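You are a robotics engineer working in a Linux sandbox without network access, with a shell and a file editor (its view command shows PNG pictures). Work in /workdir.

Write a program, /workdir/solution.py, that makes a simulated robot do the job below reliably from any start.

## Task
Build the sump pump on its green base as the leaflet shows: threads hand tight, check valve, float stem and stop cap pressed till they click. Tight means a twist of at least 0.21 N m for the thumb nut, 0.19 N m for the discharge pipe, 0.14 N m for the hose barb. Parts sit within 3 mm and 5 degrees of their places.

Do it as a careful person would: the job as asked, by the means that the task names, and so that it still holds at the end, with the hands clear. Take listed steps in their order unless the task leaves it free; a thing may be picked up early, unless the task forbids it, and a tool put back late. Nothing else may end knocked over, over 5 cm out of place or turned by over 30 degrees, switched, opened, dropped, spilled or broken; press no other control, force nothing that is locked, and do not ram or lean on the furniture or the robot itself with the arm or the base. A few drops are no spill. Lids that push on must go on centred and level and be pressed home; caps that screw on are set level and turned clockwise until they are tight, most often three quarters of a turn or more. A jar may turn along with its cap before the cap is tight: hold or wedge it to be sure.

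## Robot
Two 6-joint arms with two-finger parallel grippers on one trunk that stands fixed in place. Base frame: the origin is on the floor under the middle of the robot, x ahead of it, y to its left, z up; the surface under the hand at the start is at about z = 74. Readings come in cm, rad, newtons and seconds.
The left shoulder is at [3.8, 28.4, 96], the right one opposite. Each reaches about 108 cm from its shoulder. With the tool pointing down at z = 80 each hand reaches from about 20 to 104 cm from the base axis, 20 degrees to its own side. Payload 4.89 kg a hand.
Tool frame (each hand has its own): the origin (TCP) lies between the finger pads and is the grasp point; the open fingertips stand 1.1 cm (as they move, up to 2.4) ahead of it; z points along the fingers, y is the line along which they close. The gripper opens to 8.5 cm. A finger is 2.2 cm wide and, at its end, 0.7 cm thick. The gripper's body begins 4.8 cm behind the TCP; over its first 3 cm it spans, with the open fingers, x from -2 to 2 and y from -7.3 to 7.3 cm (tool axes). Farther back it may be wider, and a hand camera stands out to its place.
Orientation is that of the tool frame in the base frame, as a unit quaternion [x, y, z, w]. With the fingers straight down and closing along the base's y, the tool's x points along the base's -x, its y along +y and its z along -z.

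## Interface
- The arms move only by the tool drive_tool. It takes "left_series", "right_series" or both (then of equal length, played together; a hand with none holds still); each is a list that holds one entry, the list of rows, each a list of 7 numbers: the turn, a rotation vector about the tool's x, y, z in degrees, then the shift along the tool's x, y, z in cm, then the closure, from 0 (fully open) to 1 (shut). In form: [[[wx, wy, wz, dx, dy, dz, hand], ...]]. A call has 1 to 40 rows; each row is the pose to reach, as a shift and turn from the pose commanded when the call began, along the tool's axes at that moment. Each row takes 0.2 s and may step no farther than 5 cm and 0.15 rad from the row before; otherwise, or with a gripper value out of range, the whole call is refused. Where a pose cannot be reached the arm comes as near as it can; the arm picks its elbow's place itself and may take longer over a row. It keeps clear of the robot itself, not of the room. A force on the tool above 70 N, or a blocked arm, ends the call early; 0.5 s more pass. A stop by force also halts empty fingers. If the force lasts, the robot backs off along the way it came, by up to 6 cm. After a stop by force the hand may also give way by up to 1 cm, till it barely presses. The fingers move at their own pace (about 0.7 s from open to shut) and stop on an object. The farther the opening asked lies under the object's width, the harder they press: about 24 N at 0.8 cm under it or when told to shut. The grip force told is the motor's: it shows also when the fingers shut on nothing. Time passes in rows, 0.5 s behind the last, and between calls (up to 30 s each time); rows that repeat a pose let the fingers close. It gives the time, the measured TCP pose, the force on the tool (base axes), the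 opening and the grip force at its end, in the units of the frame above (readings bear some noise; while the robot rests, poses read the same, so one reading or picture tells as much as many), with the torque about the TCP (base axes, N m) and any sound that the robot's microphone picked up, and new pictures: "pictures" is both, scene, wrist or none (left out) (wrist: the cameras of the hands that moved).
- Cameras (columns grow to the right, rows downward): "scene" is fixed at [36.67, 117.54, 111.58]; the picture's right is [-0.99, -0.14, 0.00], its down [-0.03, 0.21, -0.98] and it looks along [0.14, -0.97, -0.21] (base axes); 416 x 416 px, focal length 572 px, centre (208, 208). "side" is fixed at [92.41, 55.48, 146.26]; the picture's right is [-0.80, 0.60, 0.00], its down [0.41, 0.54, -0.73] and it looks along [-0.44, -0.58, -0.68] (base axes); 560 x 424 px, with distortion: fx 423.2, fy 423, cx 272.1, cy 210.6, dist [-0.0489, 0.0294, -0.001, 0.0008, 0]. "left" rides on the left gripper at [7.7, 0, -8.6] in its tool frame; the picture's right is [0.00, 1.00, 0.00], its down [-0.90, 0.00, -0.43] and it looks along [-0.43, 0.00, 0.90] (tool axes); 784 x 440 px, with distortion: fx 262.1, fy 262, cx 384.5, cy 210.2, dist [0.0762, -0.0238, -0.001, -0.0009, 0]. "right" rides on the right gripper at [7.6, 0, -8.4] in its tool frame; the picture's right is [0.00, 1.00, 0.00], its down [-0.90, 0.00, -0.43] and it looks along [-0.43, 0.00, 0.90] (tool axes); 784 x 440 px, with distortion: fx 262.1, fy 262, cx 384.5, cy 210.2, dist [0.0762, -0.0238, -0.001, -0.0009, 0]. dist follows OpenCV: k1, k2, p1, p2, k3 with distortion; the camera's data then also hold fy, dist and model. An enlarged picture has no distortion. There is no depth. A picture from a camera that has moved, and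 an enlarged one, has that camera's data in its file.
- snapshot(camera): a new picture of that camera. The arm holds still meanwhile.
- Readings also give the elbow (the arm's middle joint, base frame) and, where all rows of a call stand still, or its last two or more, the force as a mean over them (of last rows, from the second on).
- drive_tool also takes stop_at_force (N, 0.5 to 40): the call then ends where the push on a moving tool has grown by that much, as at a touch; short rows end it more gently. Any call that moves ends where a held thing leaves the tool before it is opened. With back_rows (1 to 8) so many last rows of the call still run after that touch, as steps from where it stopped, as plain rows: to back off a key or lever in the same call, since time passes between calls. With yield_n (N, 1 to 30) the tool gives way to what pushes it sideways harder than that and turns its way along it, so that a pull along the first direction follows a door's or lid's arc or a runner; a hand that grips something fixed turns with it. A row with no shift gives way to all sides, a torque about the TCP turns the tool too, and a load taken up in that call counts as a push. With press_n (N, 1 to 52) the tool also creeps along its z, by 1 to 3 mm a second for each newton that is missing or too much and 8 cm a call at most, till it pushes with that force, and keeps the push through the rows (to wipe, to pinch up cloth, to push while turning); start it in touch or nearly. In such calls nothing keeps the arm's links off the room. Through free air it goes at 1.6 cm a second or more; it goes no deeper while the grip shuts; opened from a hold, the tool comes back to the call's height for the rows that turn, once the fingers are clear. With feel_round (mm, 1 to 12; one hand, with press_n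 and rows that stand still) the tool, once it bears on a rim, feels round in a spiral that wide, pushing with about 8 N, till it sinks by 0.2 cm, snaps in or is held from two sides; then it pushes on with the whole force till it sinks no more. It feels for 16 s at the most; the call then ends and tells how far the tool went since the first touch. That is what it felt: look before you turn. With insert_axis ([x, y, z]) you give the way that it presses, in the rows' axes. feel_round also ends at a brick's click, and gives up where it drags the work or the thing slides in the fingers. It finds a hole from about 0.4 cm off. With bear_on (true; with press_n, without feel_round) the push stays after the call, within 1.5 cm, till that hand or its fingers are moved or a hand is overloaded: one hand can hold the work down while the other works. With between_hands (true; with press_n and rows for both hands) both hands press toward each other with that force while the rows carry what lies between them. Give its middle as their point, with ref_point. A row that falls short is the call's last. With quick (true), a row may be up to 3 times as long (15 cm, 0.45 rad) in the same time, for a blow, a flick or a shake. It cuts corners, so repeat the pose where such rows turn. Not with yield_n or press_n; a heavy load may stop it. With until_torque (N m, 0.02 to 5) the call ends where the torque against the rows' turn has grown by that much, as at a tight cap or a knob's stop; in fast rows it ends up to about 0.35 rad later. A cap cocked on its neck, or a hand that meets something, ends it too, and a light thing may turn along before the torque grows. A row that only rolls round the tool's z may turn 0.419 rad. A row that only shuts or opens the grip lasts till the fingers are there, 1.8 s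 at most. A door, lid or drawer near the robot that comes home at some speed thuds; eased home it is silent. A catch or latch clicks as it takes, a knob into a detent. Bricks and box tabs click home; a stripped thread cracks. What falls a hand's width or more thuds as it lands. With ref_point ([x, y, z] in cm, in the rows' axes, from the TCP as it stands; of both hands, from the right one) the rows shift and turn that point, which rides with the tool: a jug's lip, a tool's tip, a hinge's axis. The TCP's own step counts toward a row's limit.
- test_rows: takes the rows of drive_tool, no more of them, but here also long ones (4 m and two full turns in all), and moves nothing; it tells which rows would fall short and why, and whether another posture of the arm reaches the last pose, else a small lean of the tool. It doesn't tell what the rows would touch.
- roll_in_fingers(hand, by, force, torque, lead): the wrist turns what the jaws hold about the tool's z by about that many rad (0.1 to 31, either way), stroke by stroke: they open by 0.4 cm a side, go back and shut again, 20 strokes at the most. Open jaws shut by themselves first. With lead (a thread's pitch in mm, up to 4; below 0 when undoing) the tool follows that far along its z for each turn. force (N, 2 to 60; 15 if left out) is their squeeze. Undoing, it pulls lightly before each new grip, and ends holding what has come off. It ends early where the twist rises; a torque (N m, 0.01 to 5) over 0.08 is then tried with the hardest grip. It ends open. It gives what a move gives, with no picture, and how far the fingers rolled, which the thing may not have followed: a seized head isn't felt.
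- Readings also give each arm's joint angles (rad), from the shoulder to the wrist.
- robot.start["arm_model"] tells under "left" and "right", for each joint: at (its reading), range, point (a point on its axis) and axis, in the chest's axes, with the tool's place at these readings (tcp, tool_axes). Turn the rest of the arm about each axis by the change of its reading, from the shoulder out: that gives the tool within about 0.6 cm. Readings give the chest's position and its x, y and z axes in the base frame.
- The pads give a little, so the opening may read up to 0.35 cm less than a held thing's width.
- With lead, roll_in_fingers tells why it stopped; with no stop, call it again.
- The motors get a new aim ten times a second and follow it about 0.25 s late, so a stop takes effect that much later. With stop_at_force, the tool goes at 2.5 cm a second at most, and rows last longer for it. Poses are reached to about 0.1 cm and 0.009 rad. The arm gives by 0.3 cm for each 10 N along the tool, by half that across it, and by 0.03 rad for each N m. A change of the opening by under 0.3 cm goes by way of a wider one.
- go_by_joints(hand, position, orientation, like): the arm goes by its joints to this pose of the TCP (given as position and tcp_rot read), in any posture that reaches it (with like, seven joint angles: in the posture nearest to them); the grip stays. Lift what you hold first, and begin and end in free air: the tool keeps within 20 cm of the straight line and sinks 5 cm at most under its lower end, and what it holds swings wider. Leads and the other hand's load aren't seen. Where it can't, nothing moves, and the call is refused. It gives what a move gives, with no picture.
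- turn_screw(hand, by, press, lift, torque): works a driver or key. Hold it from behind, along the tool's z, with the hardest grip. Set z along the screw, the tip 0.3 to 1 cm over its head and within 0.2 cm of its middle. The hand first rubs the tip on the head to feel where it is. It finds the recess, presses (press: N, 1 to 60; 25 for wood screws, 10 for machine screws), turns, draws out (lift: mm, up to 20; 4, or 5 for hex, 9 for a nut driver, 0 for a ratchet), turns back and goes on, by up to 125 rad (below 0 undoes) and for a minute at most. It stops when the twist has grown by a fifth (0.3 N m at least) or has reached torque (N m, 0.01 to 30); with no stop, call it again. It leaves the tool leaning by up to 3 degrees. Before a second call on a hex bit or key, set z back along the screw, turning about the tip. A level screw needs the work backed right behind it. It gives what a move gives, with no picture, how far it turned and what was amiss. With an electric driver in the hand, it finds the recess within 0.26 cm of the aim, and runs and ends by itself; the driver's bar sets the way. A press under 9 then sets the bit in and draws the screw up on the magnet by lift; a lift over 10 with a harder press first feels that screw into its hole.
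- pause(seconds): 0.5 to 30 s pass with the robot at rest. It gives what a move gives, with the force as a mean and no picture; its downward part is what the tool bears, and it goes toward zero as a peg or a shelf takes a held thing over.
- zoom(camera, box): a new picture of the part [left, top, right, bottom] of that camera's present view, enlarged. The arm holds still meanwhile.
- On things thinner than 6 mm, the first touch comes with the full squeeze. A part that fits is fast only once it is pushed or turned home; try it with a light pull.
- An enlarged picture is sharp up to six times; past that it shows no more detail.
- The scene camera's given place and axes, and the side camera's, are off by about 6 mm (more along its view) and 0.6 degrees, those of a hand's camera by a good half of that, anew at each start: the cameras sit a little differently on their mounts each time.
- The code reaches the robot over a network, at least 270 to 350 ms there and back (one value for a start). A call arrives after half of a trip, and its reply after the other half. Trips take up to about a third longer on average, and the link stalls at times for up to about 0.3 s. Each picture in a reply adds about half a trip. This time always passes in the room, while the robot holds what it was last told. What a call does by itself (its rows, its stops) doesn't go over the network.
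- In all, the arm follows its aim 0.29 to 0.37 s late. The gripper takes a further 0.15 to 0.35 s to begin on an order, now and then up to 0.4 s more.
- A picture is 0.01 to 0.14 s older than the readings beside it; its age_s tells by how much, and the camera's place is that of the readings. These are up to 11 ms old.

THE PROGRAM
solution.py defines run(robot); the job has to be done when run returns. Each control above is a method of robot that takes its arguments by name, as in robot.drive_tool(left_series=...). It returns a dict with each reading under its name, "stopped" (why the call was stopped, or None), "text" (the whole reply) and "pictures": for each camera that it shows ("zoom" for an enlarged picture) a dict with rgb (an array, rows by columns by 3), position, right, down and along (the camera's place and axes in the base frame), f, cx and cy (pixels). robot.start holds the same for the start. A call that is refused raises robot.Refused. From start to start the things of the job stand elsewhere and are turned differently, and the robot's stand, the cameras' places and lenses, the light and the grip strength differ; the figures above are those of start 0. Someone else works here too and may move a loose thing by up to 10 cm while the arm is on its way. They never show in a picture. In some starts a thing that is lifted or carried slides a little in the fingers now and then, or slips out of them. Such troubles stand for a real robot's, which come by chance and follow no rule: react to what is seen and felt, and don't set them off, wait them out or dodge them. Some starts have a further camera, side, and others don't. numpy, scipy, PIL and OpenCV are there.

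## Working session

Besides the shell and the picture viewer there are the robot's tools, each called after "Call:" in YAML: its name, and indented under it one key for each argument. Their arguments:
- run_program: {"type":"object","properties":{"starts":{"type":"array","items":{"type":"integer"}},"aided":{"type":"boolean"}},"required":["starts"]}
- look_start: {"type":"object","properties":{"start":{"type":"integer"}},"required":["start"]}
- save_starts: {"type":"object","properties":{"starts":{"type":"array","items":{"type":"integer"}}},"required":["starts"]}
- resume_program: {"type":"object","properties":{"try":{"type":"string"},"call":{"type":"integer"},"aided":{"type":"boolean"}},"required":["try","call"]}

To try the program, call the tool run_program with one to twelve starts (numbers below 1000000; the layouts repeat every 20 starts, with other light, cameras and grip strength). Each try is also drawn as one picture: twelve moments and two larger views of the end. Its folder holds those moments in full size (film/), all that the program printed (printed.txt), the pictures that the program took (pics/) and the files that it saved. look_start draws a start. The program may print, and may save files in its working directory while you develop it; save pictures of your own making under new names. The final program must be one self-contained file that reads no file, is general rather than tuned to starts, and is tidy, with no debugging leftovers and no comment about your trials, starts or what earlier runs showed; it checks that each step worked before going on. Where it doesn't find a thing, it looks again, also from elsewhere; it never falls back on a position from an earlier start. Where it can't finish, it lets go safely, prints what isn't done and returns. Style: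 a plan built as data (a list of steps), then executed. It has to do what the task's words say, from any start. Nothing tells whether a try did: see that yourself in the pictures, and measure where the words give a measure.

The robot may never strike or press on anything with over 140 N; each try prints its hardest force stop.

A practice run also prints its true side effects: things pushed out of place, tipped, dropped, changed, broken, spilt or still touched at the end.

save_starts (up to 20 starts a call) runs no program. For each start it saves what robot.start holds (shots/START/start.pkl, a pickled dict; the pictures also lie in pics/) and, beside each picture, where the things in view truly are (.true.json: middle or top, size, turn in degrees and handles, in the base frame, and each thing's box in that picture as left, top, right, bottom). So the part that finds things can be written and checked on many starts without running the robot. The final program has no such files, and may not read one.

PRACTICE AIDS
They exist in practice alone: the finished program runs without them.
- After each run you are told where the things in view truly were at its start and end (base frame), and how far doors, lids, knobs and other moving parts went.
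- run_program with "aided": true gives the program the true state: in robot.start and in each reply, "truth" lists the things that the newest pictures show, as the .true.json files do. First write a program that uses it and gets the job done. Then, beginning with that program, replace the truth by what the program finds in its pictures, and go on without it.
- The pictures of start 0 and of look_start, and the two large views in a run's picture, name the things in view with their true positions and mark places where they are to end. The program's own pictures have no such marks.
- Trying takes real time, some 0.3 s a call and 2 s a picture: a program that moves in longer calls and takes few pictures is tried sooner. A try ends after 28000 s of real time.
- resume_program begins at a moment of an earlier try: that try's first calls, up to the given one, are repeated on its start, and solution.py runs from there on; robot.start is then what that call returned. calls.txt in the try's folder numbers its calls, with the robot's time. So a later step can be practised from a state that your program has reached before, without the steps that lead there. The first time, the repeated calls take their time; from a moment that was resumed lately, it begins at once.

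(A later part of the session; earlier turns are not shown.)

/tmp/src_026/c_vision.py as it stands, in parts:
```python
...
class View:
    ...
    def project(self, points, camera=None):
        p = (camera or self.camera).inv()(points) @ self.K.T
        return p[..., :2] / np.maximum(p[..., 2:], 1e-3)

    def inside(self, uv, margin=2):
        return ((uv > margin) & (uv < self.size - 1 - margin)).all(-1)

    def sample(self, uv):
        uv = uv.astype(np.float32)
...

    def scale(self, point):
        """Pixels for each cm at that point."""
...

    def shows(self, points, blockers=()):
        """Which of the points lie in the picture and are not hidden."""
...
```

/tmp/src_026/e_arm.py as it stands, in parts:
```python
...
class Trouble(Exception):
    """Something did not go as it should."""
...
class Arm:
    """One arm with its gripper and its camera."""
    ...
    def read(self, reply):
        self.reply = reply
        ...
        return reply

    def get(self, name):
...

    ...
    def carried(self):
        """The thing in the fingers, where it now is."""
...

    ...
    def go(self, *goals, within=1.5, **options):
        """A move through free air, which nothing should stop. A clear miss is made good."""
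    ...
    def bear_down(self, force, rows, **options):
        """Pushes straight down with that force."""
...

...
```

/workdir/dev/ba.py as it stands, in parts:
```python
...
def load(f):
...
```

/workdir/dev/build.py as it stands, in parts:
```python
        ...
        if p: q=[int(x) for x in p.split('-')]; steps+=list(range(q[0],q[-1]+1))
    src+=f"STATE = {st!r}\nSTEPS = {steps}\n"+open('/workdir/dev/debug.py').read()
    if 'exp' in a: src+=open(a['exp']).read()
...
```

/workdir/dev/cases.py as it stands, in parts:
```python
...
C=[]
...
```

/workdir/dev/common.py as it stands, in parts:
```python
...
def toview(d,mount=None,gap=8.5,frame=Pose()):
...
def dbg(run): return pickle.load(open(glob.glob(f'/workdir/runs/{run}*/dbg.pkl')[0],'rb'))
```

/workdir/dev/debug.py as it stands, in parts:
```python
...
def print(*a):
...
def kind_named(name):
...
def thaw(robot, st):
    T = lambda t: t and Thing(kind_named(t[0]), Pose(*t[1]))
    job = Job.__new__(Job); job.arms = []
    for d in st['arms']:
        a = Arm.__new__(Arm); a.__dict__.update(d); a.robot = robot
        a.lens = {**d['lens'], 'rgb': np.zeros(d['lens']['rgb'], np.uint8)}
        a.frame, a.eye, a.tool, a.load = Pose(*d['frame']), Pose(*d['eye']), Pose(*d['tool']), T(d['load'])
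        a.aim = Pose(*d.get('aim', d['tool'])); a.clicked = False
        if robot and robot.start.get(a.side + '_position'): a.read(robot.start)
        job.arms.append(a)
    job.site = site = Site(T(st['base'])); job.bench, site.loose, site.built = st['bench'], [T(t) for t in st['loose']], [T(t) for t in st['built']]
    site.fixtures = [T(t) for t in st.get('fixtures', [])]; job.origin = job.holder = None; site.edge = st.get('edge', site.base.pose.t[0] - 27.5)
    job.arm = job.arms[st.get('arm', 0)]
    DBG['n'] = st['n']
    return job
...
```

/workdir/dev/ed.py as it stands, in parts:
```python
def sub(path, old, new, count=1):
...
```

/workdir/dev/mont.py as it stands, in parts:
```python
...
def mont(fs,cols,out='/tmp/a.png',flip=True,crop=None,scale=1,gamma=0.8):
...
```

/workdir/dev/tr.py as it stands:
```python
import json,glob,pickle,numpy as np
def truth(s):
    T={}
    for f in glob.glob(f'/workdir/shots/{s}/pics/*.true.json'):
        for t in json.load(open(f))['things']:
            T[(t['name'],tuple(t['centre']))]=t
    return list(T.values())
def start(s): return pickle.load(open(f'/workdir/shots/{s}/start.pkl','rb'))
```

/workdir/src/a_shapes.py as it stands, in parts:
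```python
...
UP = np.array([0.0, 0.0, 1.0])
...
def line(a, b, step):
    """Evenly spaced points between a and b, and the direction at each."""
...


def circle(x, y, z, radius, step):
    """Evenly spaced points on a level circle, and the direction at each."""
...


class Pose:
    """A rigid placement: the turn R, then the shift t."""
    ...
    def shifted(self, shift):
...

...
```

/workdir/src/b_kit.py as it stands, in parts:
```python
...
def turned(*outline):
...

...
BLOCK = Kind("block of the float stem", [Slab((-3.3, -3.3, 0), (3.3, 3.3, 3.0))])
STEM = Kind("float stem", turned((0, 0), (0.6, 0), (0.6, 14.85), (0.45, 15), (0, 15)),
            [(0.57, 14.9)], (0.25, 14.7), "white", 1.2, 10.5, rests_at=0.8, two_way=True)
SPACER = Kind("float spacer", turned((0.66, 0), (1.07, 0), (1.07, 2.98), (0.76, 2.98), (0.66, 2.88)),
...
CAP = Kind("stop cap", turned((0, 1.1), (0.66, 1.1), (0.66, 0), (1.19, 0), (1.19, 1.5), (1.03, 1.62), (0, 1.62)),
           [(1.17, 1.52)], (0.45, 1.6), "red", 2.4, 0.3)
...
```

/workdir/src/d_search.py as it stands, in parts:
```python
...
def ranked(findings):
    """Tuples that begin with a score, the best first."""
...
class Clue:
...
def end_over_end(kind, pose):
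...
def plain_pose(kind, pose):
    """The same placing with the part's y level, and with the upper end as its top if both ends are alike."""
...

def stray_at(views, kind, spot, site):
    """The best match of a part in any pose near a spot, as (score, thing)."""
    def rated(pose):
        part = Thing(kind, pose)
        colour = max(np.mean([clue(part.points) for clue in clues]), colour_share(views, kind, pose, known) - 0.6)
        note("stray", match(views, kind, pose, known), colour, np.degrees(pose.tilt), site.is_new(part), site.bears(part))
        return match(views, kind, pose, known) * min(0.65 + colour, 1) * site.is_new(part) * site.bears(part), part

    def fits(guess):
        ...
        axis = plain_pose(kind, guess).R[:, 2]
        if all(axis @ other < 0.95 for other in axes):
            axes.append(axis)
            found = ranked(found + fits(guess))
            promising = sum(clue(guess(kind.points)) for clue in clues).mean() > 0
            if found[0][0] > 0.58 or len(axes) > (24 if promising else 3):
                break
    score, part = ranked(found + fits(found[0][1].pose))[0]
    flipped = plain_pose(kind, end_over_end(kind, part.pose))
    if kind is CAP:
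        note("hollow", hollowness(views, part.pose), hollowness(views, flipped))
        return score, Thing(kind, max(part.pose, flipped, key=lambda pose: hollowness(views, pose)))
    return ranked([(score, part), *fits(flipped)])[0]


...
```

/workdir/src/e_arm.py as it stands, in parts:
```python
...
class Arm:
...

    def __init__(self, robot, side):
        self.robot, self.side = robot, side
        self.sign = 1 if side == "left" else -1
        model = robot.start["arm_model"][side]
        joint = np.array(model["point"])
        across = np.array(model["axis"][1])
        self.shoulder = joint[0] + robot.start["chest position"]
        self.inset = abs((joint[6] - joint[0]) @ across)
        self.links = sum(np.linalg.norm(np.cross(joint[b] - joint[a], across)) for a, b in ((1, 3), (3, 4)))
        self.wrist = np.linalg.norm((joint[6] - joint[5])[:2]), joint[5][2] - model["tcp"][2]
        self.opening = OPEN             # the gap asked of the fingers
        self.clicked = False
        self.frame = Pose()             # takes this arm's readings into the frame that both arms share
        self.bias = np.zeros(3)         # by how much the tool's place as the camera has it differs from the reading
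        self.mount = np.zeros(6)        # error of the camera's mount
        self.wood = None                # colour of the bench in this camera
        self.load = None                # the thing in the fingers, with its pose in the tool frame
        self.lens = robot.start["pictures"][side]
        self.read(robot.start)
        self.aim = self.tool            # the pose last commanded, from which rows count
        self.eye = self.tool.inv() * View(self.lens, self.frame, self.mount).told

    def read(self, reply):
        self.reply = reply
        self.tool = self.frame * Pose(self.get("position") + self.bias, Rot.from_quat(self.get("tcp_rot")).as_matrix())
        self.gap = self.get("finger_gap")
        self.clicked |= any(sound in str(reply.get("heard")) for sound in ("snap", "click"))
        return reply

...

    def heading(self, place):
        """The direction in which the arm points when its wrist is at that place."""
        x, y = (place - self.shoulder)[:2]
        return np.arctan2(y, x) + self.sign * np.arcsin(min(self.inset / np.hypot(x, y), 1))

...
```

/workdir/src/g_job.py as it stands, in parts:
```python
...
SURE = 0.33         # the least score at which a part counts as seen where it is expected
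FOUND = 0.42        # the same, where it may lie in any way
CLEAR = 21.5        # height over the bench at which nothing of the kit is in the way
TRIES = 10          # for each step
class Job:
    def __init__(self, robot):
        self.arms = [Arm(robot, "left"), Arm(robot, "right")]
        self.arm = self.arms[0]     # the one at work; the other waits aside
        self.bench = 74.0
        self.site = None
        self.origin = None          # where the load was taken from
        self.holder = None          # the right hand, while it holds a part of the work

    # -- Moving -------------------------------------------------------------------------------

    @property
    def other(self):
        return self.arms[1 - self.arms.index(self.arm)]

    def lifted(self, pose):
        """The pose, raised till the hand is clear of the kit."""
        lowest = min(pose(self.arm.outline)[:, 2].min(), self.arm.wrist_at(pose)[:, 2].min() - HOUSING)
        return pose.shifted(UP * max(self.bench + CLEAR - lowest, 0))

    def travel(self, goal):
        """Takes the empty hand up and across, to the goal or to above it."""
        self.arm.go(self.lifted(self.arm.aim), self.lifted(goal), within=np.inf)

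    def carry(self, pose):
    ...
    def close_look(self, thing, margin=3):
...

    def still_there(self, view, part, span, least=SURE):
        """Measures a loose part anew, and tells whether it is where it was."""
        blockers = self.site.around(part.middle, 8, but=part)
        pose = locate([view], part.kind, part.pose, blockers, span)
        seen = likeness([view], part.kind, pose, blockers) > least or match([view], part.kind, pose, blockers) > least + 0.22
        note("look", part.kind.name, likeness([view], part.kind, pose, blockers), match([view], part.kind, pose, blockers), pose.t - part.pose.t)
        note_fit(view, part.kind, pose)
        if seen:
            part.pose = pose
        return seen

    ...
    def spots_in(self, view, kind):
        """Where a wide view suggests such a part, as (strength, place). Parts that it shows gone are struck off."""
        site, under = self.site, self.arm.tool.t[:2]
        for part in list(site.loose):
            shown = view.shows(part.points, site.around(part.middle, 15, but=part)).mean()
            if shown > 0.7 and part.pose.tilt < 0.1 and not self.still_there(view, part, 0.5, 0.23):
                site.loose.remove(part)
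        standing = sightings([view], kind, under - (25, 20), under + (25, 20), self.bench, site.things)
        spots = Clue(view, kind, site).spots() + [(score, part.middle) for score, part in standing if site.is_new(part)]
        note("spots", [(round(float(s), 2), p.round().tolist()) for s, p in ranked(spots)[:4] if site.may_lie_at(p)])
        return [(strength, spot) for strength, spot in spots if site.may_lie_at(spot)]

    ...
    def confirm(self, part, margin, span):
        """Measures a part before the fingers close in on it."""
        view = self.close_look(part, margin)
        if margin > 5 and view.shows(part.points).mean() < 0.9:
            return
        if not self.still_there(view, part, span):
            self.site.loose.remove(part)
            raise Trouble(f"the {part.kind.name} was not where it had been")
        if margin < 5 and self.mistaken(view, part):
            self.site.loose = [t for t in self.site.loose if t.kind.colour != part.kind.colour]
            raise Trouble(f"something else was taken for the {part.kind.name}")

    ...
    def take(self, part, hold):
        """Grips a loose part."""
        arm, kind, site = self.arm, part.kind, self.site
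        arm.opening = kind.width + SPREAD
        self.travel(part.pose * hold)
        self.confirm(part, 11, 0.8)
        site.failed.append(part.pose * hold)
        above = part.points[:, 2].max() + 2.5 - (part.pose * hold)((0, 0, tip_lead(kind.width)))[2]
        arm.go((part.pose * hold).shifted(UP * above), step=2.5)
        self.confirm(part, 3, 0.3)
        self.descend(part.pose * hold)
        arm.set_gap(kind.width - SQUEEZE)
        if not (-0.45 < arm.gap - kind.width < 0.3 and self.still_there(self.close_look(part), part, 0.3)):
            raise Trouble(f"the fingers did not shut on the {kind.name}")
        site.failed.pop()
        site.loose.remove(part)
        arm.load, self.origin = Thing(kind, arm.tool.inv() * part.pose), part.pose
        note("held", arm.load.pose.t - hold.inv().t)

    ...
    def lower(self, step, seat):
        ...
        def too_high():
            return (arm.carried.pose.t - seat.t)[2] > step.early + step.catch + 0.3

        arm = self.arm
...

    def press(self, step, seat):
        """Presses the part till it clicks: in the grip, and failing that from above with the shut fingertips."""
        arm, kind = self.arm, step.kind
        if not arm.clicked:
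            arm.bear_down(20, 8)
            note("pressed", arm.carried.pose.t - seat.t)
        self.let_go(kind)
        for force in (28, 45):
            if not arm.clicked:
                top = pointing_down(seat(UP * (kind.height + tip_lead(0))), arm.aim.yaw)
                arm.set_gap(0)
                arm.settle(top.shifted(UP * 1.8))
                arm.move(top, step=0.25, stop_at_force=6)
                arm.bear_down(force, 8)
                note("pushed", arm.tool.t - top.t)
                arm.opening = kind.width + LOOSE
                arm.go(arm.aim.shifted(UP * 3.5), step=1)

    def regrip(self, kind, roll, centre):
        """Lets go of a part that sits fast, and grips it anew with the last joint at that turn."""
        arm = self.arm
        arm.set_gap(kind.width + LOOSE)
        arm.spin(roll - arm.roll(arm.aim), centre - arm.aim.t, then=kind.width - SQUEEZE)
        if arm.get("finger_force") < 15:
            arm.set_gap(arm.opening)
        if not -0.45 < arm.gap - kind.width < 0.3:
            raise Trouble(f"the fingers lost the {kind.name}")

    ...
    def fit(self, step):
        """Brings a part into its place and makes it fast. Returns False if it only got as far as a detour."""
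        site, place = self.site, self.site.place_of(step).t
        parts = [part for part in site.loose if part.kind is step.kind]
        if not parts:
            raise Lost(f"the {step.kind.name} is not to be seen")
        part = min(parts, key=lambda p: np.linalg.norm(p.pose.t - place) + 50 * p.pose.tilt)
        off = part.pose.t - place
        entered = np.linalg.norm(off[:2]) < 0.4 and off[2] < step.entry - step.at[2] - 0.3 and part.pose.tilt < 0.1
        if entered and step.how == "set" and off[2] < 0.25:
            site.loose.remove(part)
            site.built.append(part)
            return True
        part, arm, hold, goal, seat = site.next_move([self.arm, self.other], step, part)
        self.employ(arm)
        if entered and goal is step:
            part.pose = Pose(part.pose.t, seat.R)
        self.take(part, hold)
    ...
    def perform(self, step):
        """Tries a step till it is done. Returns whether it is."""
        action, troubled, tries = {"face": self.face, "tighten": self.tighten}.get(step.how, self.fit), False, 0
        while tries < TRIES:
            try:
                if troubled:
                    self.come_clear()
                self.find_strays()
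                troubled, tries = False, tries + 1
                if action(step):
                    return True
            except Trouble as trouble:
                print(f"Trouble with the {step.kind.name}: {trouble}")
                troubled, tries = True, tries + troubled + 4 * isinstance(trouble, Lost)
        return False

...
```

View /tmp/a.png

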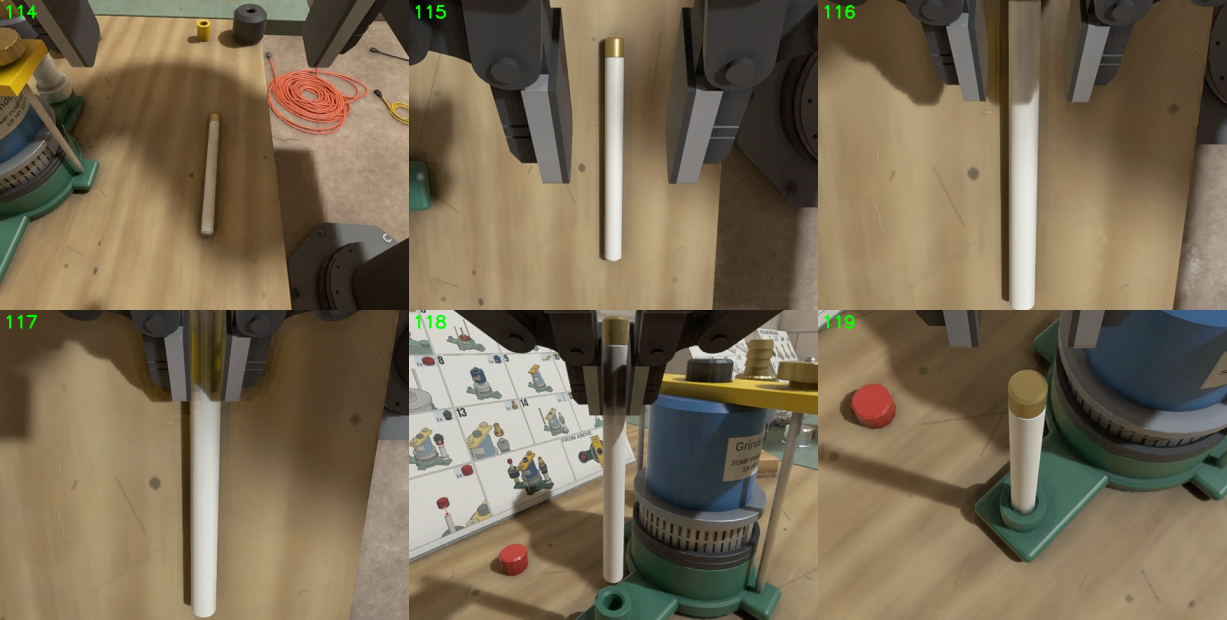

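```bash
cd /workdir && export OMP_NUM_THREADS=1 OPENBLAS_NUM_THREADS=1 && python3 dev/cases.py | awk '{print}' | grep -E "stem|seal|spacer|float|bush|screen|yoke|^[0-9]+$" | cut -c1-110; cat > /tmp/t.py <<'E'
exec(open('/workdir/dev/common.py').read())
C=pickle.load(open('/workdir/dev/cases.pkl','rb')); ims=[]; S=220
for n,c in enumerate(C):
    k=kind_named(c['kind'])
    if k.two_way and k is not STEM and c['tilt']>40 and c['score']>0.45:
        D=dbg(c['run']); print(n,c['run'],k.name,c['tilt'])
        for i in c['views']:
            v=toview(D['views'][i]); mid=c['mid']+(0,0,74); uv=v.project(mid); h=int(np.clip(v.scale(mid)*(max(k.radius,k.height/2)*1.4+0.3),5,600))
            ims.append(cv2.resize(cv2.getRectSubPix(np.ascontiguousarray(v.rgb[...,::-1]),(2*h,2*h),tuple(map(float,uv))),(S,S),interpolation=cv2.INTER_CUBIC)[::-1,::-1].copy())
mont(ims,6,flip=False,scale=1)
E
python3 /tmp/t.py
```

```text
0 023_start28 5 shaft seal [34.  5. 75.] 0.7 [34.02  4.65  0.56] 0
1 023_start28 5 shaft seal [33. -1. 75.] 0.6 [32.63 -0.65  0.59] 0
8 023_start44 5 shaft seal [74.  4. 75.] 0.68 [74.45  4.01  0.62] 0
10 023_start45 18 float [57. 13. 76.] 0.16 [57.76 14.66  2.16] 0
11 023_start45 18 float [36. 47. 75.] 0.23 [22.56 45.89  5.31] 85
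12 023_start45 18 float [63. 15. 75.] 0.26 [57.05 14.96  8.07] 79
13 023_start45 18 float [28.  2. 76.] 0.23 [21.95 -7.71  8.83] 68
14 023_start45 18 float [20. -4. 76.] 0.16 [18.11  9.37 10.44] 75
15 023_start45 18 float [22. 33. 76.] 0.18 [21.01 31.65  2.11] 0
16 023_start45 18 float [37. 40. 75.] 0.22 [23.71 40.6   5.92] 76
17 023_start45 18 float [ 25. -18.  76.] 0.13 [ 13.1  -18.13   6.34] 71
18 023_start45 18 float [ 28. -14.  76.] 0.16 [ 15.83 -13.48   6.72] 47
19 023_start45 18 float [ 29. -20.  76.] 0.16 [ 16.47 -20.91   6.86] 7
20 023_start45 18 float [ 28. -11.  76.] 0.18 [ 14.4  -11.66   9.29] 53
21 023_start45 18 float [ 25. -15.  76.] 0.12 [ 13.42 -16.11   7.07] 42
22 023_start45 18 float [ 28. -20.  76.] 0.16 [ 35.79 -35.19   8.44] 86
23 023_start45 18 float [28. -2. 76.] 0.09 [26.55 -9.33  2.5 ] 8
24 023_start45 18 float [26. -7. 76.] 0.12 [13.63 -6.69  6.96] 7
25 023_start45 18 float [64. 15. 75.] 0.26 [57.01 14.89  8.04] 72
26 023_start45 18 float [59. 15. 76.] 0.25 [57.55 14.6   9.88] 52
27 023_start45 18 float [54. 14. 75.] 0.28 [57.74 14.6  10.12] 50
28 023_start45 18 float [37. 47. 75.] 0.23 [23.43 46.95  6.99] 14
29 023_start45 18 float [29. 20. 76.] 0.19 [16.15 19.9   6.55] 74
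30 023_start45 18 float [26. 29. 76.] 0.17 [18.94 30.68  5.02] 88
31 024_start46 0 thrust bush [ 63. -13.  74.] 0.54 [ 63.23 -12.92   0.45] 0
33 024_start47 5 shaft seal [52. 14. 75.] 0.69 [51.78 13.84  0.61] 0
34 024_start47 18 float [45.  2. 76.] 0.92 [44.71  2.03  2.52] 0
37 024_start49 5 shaft seal [45. -6. 75.] 0.47 [44.7  -6.11  0.87] 0
38 024_start49 5 shaft seal [32.  4. 75.] 0.75 [31.4   4.58  0.54] 0
41 024_start50 5 shaft seal [ 73. -10.  75.] 0.67 [72.49 -9.93  0.62] 0
44 024_start52 8 pump yoke [48. -1. 75.] 0.75 [48.25 -5.76  0.52] 0
45 024_start52 8 pump yoke [48. -1. 75.] 0.83 [48.92 -4.92  0.51] 0
47 024_start56 16 float stem [48. 21. 82.] 0.86 [47.6  22.09  0.6 ] 90
48 024_start57 3 intake screen [41. 16. 75.] 0.51 [41.04 16.29  1.43] 0
49 025_start52 8 pump yoke [46.  1. 74.] 0.83 [45.74  1.02  0.51] 0
51 025_start52 8 pump yoke [46. -4. 75.] 0.75 [46.12  0.54  0.5 ] 0
52 026_start58 0 thrust bush [65. 20. 74.] 0.74 [65.15 19.69  0.41] 0
53 026_start58 5 shaft seal [53. 29. 75.] 0.57 [52.68 29.66  1.14] 89
62 026_start59 0 thrust bush [56.  3. 75.] 0.43 [55.75  2.69  1.63] 83
63 026_start59 0 thrust bush [56.  3. 75.] 0.44 [55.74  2.74  1.67] 85
69 026_start59 1 shaft seal [56.  9. 75.] 0.58 [56.3   8.81  0.48] 0
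74 026_start59 1 shaft seal [56.  9. 75.] 0.63 [56.35  8.83  0.57] 0
111 026_start62 0 thrust bush [43. 12. 74.] 0.72 [42.79 12.33  1.42] 0
112 026_start62 3 intake screen [44. 24. 75.] 0.38 [44.31 23.73  1.4 ] 0
115 026_start62 3 intake screen [35. -9. 75.] 0.36 [ 18.55 -17.91   6.71] 83
125 026_start62 3 intake screen [44. 24. 75.] 0.39 [44.32 23.7   1.44] 0
144 026_start63 0 float stem [50. 28. 75.] 0.34 [49.93 25.79  6.77] 29
150 026_start63 0 float [ 46. -38.  76.] 0.81 [ 46.38 -38.08   2.5 ] 0
151 026_start63 0 thrust bush [51. -6. 74.] 0.57 [51.33 -6.4   0.37] 0
152 026_start63 0 shaft seal [ 49. -13.  75.] 0.57 [ 48.97 -12.94   0.52] 0
178 026_start63 1 float stem [ 82. -34.  75.] 0.79 [ 79.88 -33.37   8.33] 0
185 026_start63 1 shaft seal [ 50. -13.  75.] 0.67 [ 48.97 -12.83   0.6 ] 0
187 026_start63 5 shaft seal [45.  5. 75.] 0.58 [45.11  4.42  1.14] 85
189 026_start64 0 thrust bush [49. 12. 75.] 0.71 [49.19 10.93  0.44] 0
190 026_start64 0 thrust bush [49. 12. 75.] 0.75 [49.21 10.88  0.47] 0
236 026_start67 0 thrust bush [76. 28. 75.] 0.67 [76.11 27.8   1.56] 90
241 026_start67 1 shaft seal [49.  6. 75.] 0.68 [48.68  6.18  0.64] 0
244 026_start67 1 shaft seal [48. 15. 75.] 0.43 [48.04 15.15  0.94] 0
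253 026_start68 1 shaft seal [ 82. -20.  75.] 0.46 [ 81.43 -19.76   0.91] 0
259 026_start69 1 shaft seal [32.  4. 75.] 0.58 [31.39  4.48  0.63] 0
262 026_start69 1 float spacer [ 54. -15.  75.] 0.66 [ 54.05 -14.52   1.58] 0
272 026_start69 5 shaft seal [47.  9. 75.] 0.52 [47.15  8.77  1.19] 83
273 026_start69 5 shaft seal [45. 27. 75.] 0.53 [45.32 26.79  1.21] 83
274 026_start69 17 float spacer [ 47. -25.  75.] 0.63 [ 47.43 -25.38   1.13] 89
278 027_start103 16 float stem [47.  1. 75.] 0.8 [42.87 -1.19  0.57] 90
279 027_start103 18 float [ 65. -31.  75.] 0.83 [ 64.33 -31.52   2.68] 90
283 027_start106 18 float [ 49. -28.  75.] 0.75 [ 49.32 -28.35   2.77] 90
295 027_start114 16 float stem [44.  9. 82.] 0.62 [46.65 13.86  0.6 ] 90
296 027_start114 16 float stem [46. 13. 75.] 0.77 [49.43 16.55  0.57] 90
297 027_start114 16 float stem [62. 21. 75.] 0.72 [61.96 18.06  2.36] 76
298 027_start114 16 float stem [48. 20. 75.] 0.88 [46.19 15.26  0.6 ] 90
299 027_start114 16 float stem [56. 21. 75.] 0.76 [58.1  16.87  2.34] 76
300 027_start114 16 float stem [45. 30. 82.] 0.7 [43.56 22.32  0.53] 90
301 027_start114 18 float [ 54. -26.  75.] 0.78 [ 53.26 -25.67   2.66] 90
303 027_start117 0 thrust bush [54. 10. 74.] 0.61 [53.59 10.19  0.46] 0
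304 027_start117 0 thrust bush [49.  5. 75.] 0.62 [47.7   5.07  0.4 ] 0
310 027_start117 18 float [45.  8. 75.] 0.79 [45.35  7.41  2.75] 90
312 027_start119 16 float stem [48.  2. 82.] 0.64 [47.5  -1.55  0.54] 90
313 027_start119 18 float [ 57. -17.  75.] 0.69 [ 56.71 -17.11   2.58] 90
322
53 026_start58 shaft seal 88.95
187 026_start63 shaft seal 85.12
236 026_start67 thrust bush 89.86
272 026_start69 shaft seal 83.46
273 026_start69 shaft seal 82.52
274 026_start69 float spacer 89.49
279 027_start103 float 89.81
283 027_start106 float 89.98
301 027_start114 float 89.88
310 027_start117 float 89.85
313 027_start119 float 89.96
```

View /tmp/a.png

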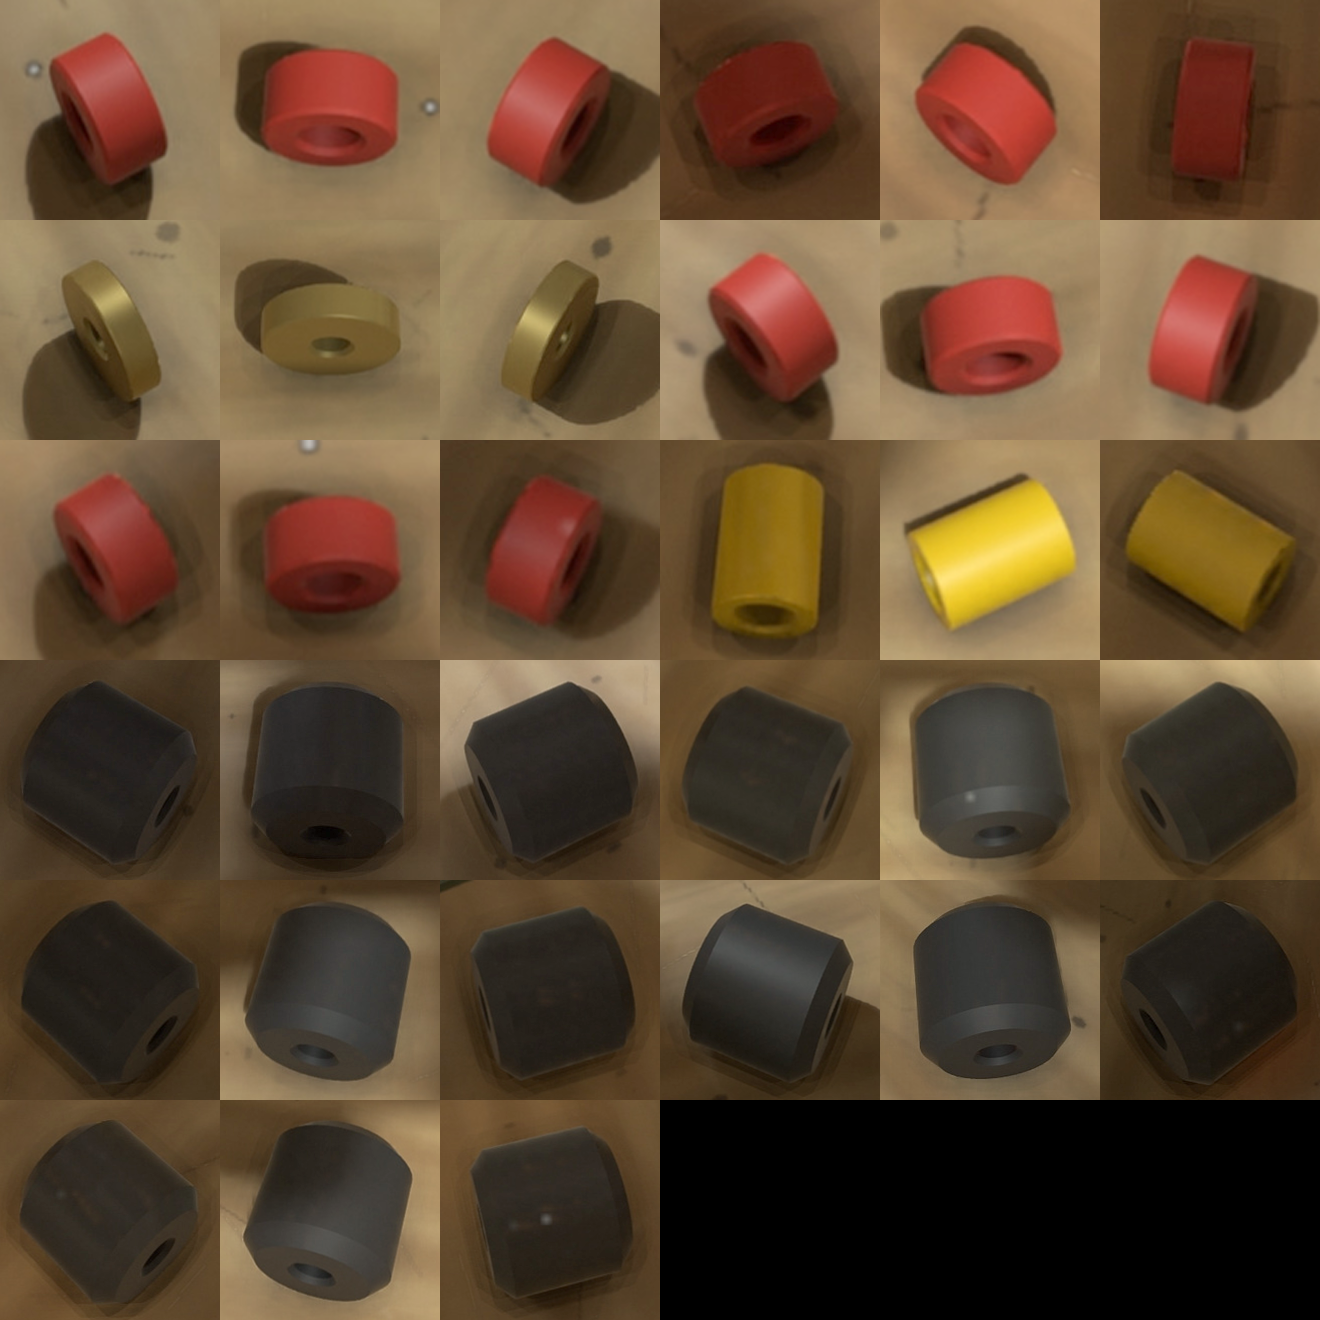

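```bash
cd /workdir && export OMP_NUM_THREADS=1 OPENBLAS_NUM_THREADS=1 && cat > /tmp/t.py <<'E'
exec(open('/workdir/dev/common.py').read())
C=pickle.load(open('/workdir/dev/cases.pkl','rb'))
W=1400; im=np.full((9*130,W,3),255,np.uint8)
for r,n in enumerate((47,278,295,296,297,298,299,300,312)):
    c=C[n]; D=dbg(c['run'])
    for j,i in enumerate(c['views']):
        v=toview(D['views'][i]); f=[f for f in D['fits'] if f[0]==i][0]; pose=Pose(*f[2])
        z=np.linspace(-4,19,W); P=pose(np.outer(z,UP)); uv=v.project(P)
        l=v.sample(uv[None])[0]-v.wood; w=l@(1,0,-1); ok=v.inside(uv)
        for x in range(W):
            if ok[x]: cv2.circle(im,(x,int(r*130+65-w[x]*80)),0,[(255,0,0),(0,160,0),(0,0,255)][j],-1)
    cv2.line(im,(0,r*130+65),(W,r*130+65),(150,150,150)); cv2.putText(im,str(n),(5,r*130+20),0,0.6,(0,0,0))
for z in (0,1,2,13,14,15): x=int((z+4)/23*W); cv2.line(im,(x,0),(x,9*130),(180,180,180))
cv2.imwrite('/tmp/a.png',im)
E
python3 /tmp/t.py
```

```text
(no output)
```

View /tmp/a.png

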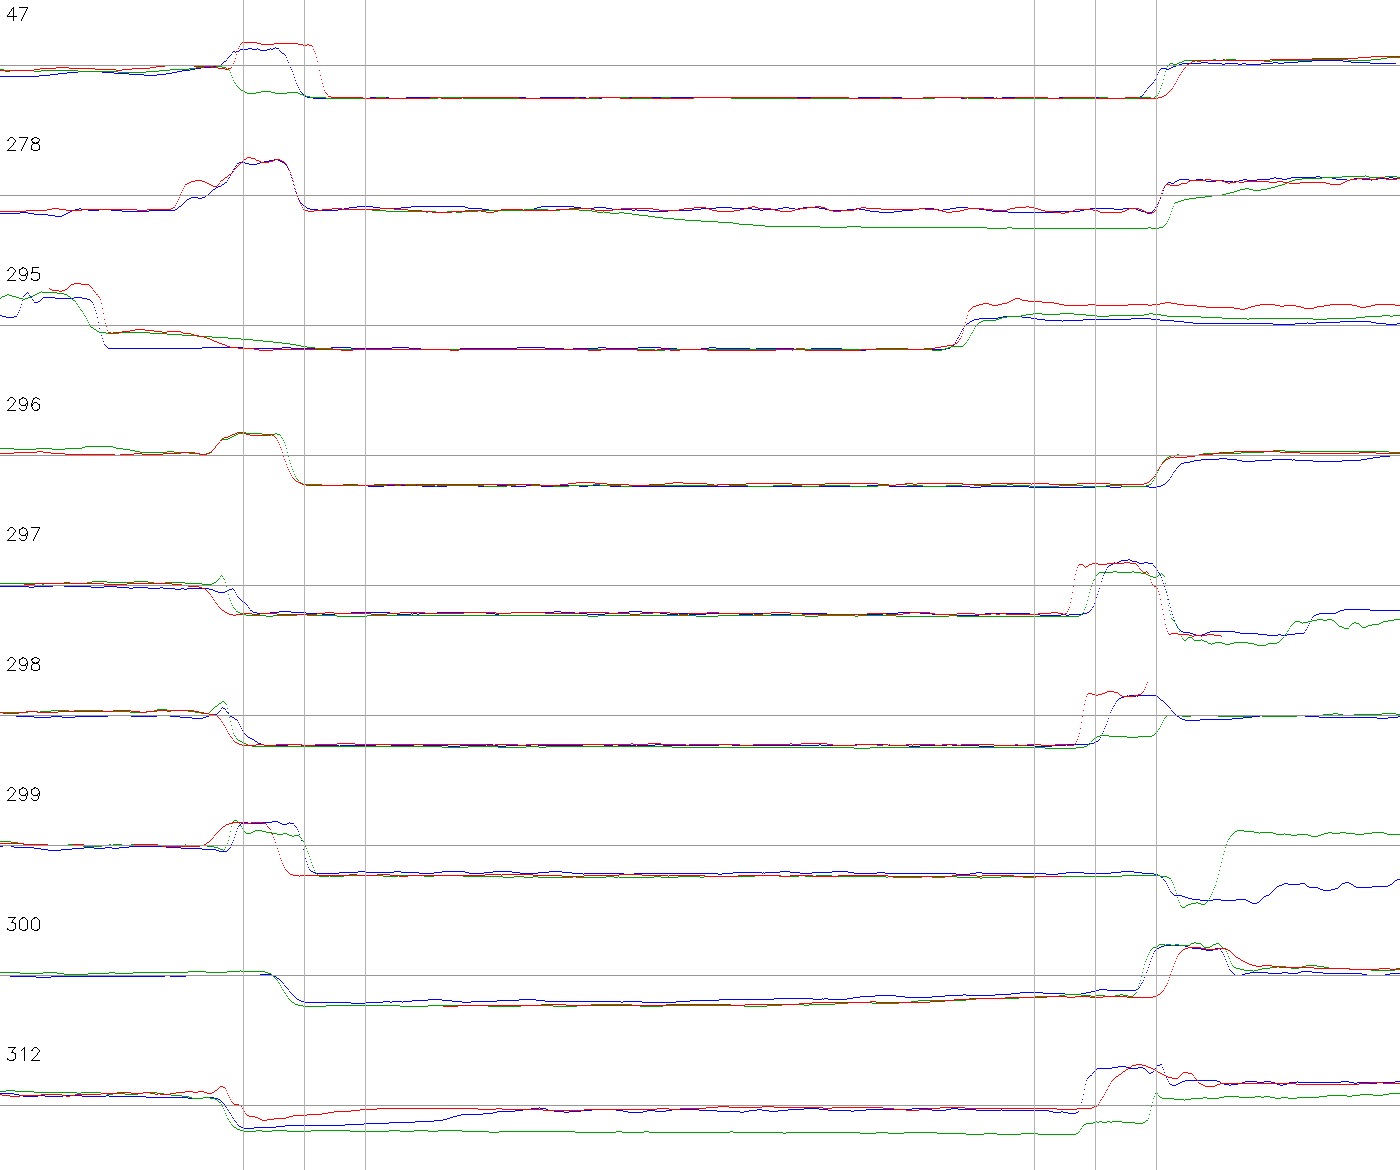

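```bash
cd /workdir && export OMP_NUM_THREADS=1 OPENBLAS_NUM_THREADS=1 && cat > /tmp/e.py <<'E'
exec(open('dev/ed.py').read())
sub('b_kit.py','''turned((0, 0), (0.6, 0), (0.6, 14.85), (0.45, 15), (0, 15)),
            [(0.57, 14.9)], (0.25, 14.7), "white", 1.2, 10.5, rests_at=0.8, two_way=True)''','''turned((0, 0), (0.57, 0), (0.6, 1.0), (0.6, 14.85), (0.45, 15), (0, 15)),
            [(0.57, 14.9)], (0.25, 14.7), "white", 1.2, 10.5, rests_at=0.8)''')
sub('d_search.py','''def stray_at(views, kind, spot, site):''','''def tip_as_foot(views, pose):
    """The stem, shifted along itself and turned end over end till its foot lies where the brass tip shows."""
    def merit(pose):
        return sum(view.sample(view.project(pose(axis))[None])[0] @ (0, 1, -1) @ yellowness for view in views)

    ways = pose, end_over_end(STEM, pose)
    if np.sin(pose.tilt) < 0.3:
        return min(ways, key=lambda way: way.tilt)
    heights = np.arange(-0.95, STEM.height + 1, 0.1)
    axis = np.outer(heights, UP)
    yellowness = np.array([-1, 3, -2, 0, -1, 1])[np.digitize(heights, (0, 1, 2, STEM.height - 1, STEM.height))]
    return max((way * Pose(shift * UP) for way in ways for shift in np.arange(-5, 5, 0.1)), key=merit)


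def stray_at(views, kind, spot, site):''')
sub('d_search.py','''    flipped = plain_pose(kind, end_over_end(kind, part.pose))
    if kind is CAP:''','''    flipped = plain_pose(kind, end_over_end(kind, part.pose))
    if kind is STEM:
        return ranked(fits(tip_as_foot(views, part.pose)))[0]
    if kind is CAP:''')
# sounds shared by both arms
sub('e_arm.py','''    def __init__(self, robot, side):
        self.robot, self.side = robot, side
''','''    def __init__(self, robot, side, sounds):
        self.robot, self.side, self.sounds = robot, side, sounds
''')
sub('e_arm.py','''        self.clicked = False
''','')
sub('e_arm.py','''        self.clicked |= any(sound in str(reply.get("heard")) for sound in ("snap", "click"))
''','''        self.sounds += [sound for sound in ("pop", "snap", "click") if sound in str(reply.get("heard"))]
''')
sub('g_job.py','''        self.arms = [Arm(robot, "left"), Arm(robot, "right")]
''','''        self.sounds = []            # what either arm has heard during the present step
        self.arms = [Arm(robot, side, self.sounds) for side in ("left", "right")]
''')
sub('g_job.py','''        arm = self.arm
        arm.clicked = False
''','''        arm = self.arm
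''')
sub('g_job.py','''            return (arm.carried.pose.t - seat.t)[2] > step.early + step.catch + 0.3
''','''            return (arm.carried.pose.t - seat.t)[2] > step.early + step.catch + 0.3 and not self.clicked
''')
sub('g_job.py','''    def press(self, step, seat):''','''    @property
    def clicked(self):
        """Whether a catch has taken during this step, and has not popped open since."""
        return self.sounds[-1:] in (["snap"], ["click"])

    def press(self, step, seat):''')
sub('g_job.py','''        if not arm.clicked:
            arm.bear_down(20, 8)''','''        if not self.clicked:
            arm.bear_down(20, 8)''')
sub('g_job.py','''            if not arm.clicked:
                top =''','''            if not self.clicked:
                top =''')
sub('g_job.py','''                arm.go(arm.aim.shifted(UP * 3.5), step=1)
''','''                arm.go(arm.aim.shifted(UP * 3.5), step=1)
        if not self.clicked:
            raise Trouble(f"the {kind.name} does not click")
''')
sub('g_job.py','''        if entered and step.how == "set" and off[2] < 0.25:''','''        if entered and (step.how == "set" or self.clicked) and off[2] < 0.25:''')
sub('g_job.py','''        while tries < TRIES:
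''','''        self.sounds.clear()
        while tries < TRIES:
''')
sub('g_job.py','''FOUND = 0.42 ''','''FAINT = 0.22        # the same, for a view from afar, or of a part that lies or is half hidden
FOUND = 0.42 ''')
sub('g_job.py','FOUND = 0.42        # the same, where it may lie in any way','FOUND = 0.42        # the same, where it may lie anywhere and in any way')
sub('g_job.py','self.still_there(view, part, 0.5, 0.23)','self.still_there(view, part, 0.5, FAINT)')
sub('g_job.py','''        if not self.still_there(view, part, span):''','''        if not self.still_there(view, part, span, FAINT if part.pose.tilt > 1 else SURE):''')
sub('g_job.py','''        if not (-0.45 < arm.gap - kind.width < 0.3 and self.still_there(self.close_look(part), part, 0.3)):''','''        if not (arm.grips(kind) and self.still_there(self.close_look(part), part, 0.3, FAINT)):''')
sub('g_job.py','''        if not -0.45 < arm.gap - kind.width < 0.3:''','''        if not arm.grips(kind):''')
sub('e_arm.py','''    def heading(self, place):''','''    def grips(self, kind):
        """Whether the fingers are as far apart as such a part would keep them."""
        return -0.45 < self.gap - kind.width < 0.3

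    def heading(self, place):''')
sub('g_job.py','''def still_there(self, view, part, span, least=SURE):''','''def still_there(self, view, part, span, least):''')
s=open('dev/debug.py').read()
s=s.replace("job = Job.__new__(Job); job.arms = []","job = Job.__new__(Job); job.arms = []; job.sounds = []").replace("a.clicked = False","a.sounds = job.sounds")
open('dev/debug.py','w').write(s)
E
python3 /tmp/e.py && grep -n "clicked" src/*.py | cut -c1-120; python3 dev/t_cases.py 47,278,295-300,312,178
```

```text
src/g_job.py:280:            return (arm.carried.pose.t - seat.t)[2] > step.early + step.catch + 0.3 and not self.clicke
src/g_job.py:343:    def clicked(self):
src/g_job.py:350:        if not self.clicked:
src/g_job.py:355:            if not self.clicked:
src/g_job.py:364:        if not self.clicked:
src/g_job.py:494:        if entered and (step.how == "set" or self.clicked) and off[2] < 0.25:
47 024_start56 float stem was 0.86 90 now 0.81 90 [47.6 22.1  0.6] d 0.01 4 s
278 027_start103 float stem was 0.8 90 now 0.8 90 [43.09 -1.06  0.6 ] d 0.26 5 s
295 027_start114 float stem was 0.62 90 now 0.79 90 [48.9  16.13  0.6 ] d 3.2 5 s
296 027_start114 float stem was 0.77 90 now 0.77 90 [49.42 16.54  0.57] d 0.02 5 s
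297 027_start114 float stem was 0.72 76 now 0.67 104 [61.96 18.13  2.34] d 0.08 5 s
298 027_start114 float stem was 0.88 90 now 0.82 90 [46.22 15.4   0.58] d 0.14 4 s
299 027_start114 float stem was 0.76 76 now 0.74 77 [58.13 16.82  2.35] d 0.06 9 s
300 027_start114 float stem was 0.7 90 now 0.79 90 [43.1  23.12  0.52] d 0.93 6 s
312 027_start119 float stem was 0.64 90 now 0.6 90 [47.51 -1.45  0.6 ] d 0.12 8 s
178 026_start63 float stem was 0.79 0 now 0.78 0 [ 79.88 -33.37   8.33] d 0.0 4 s
```

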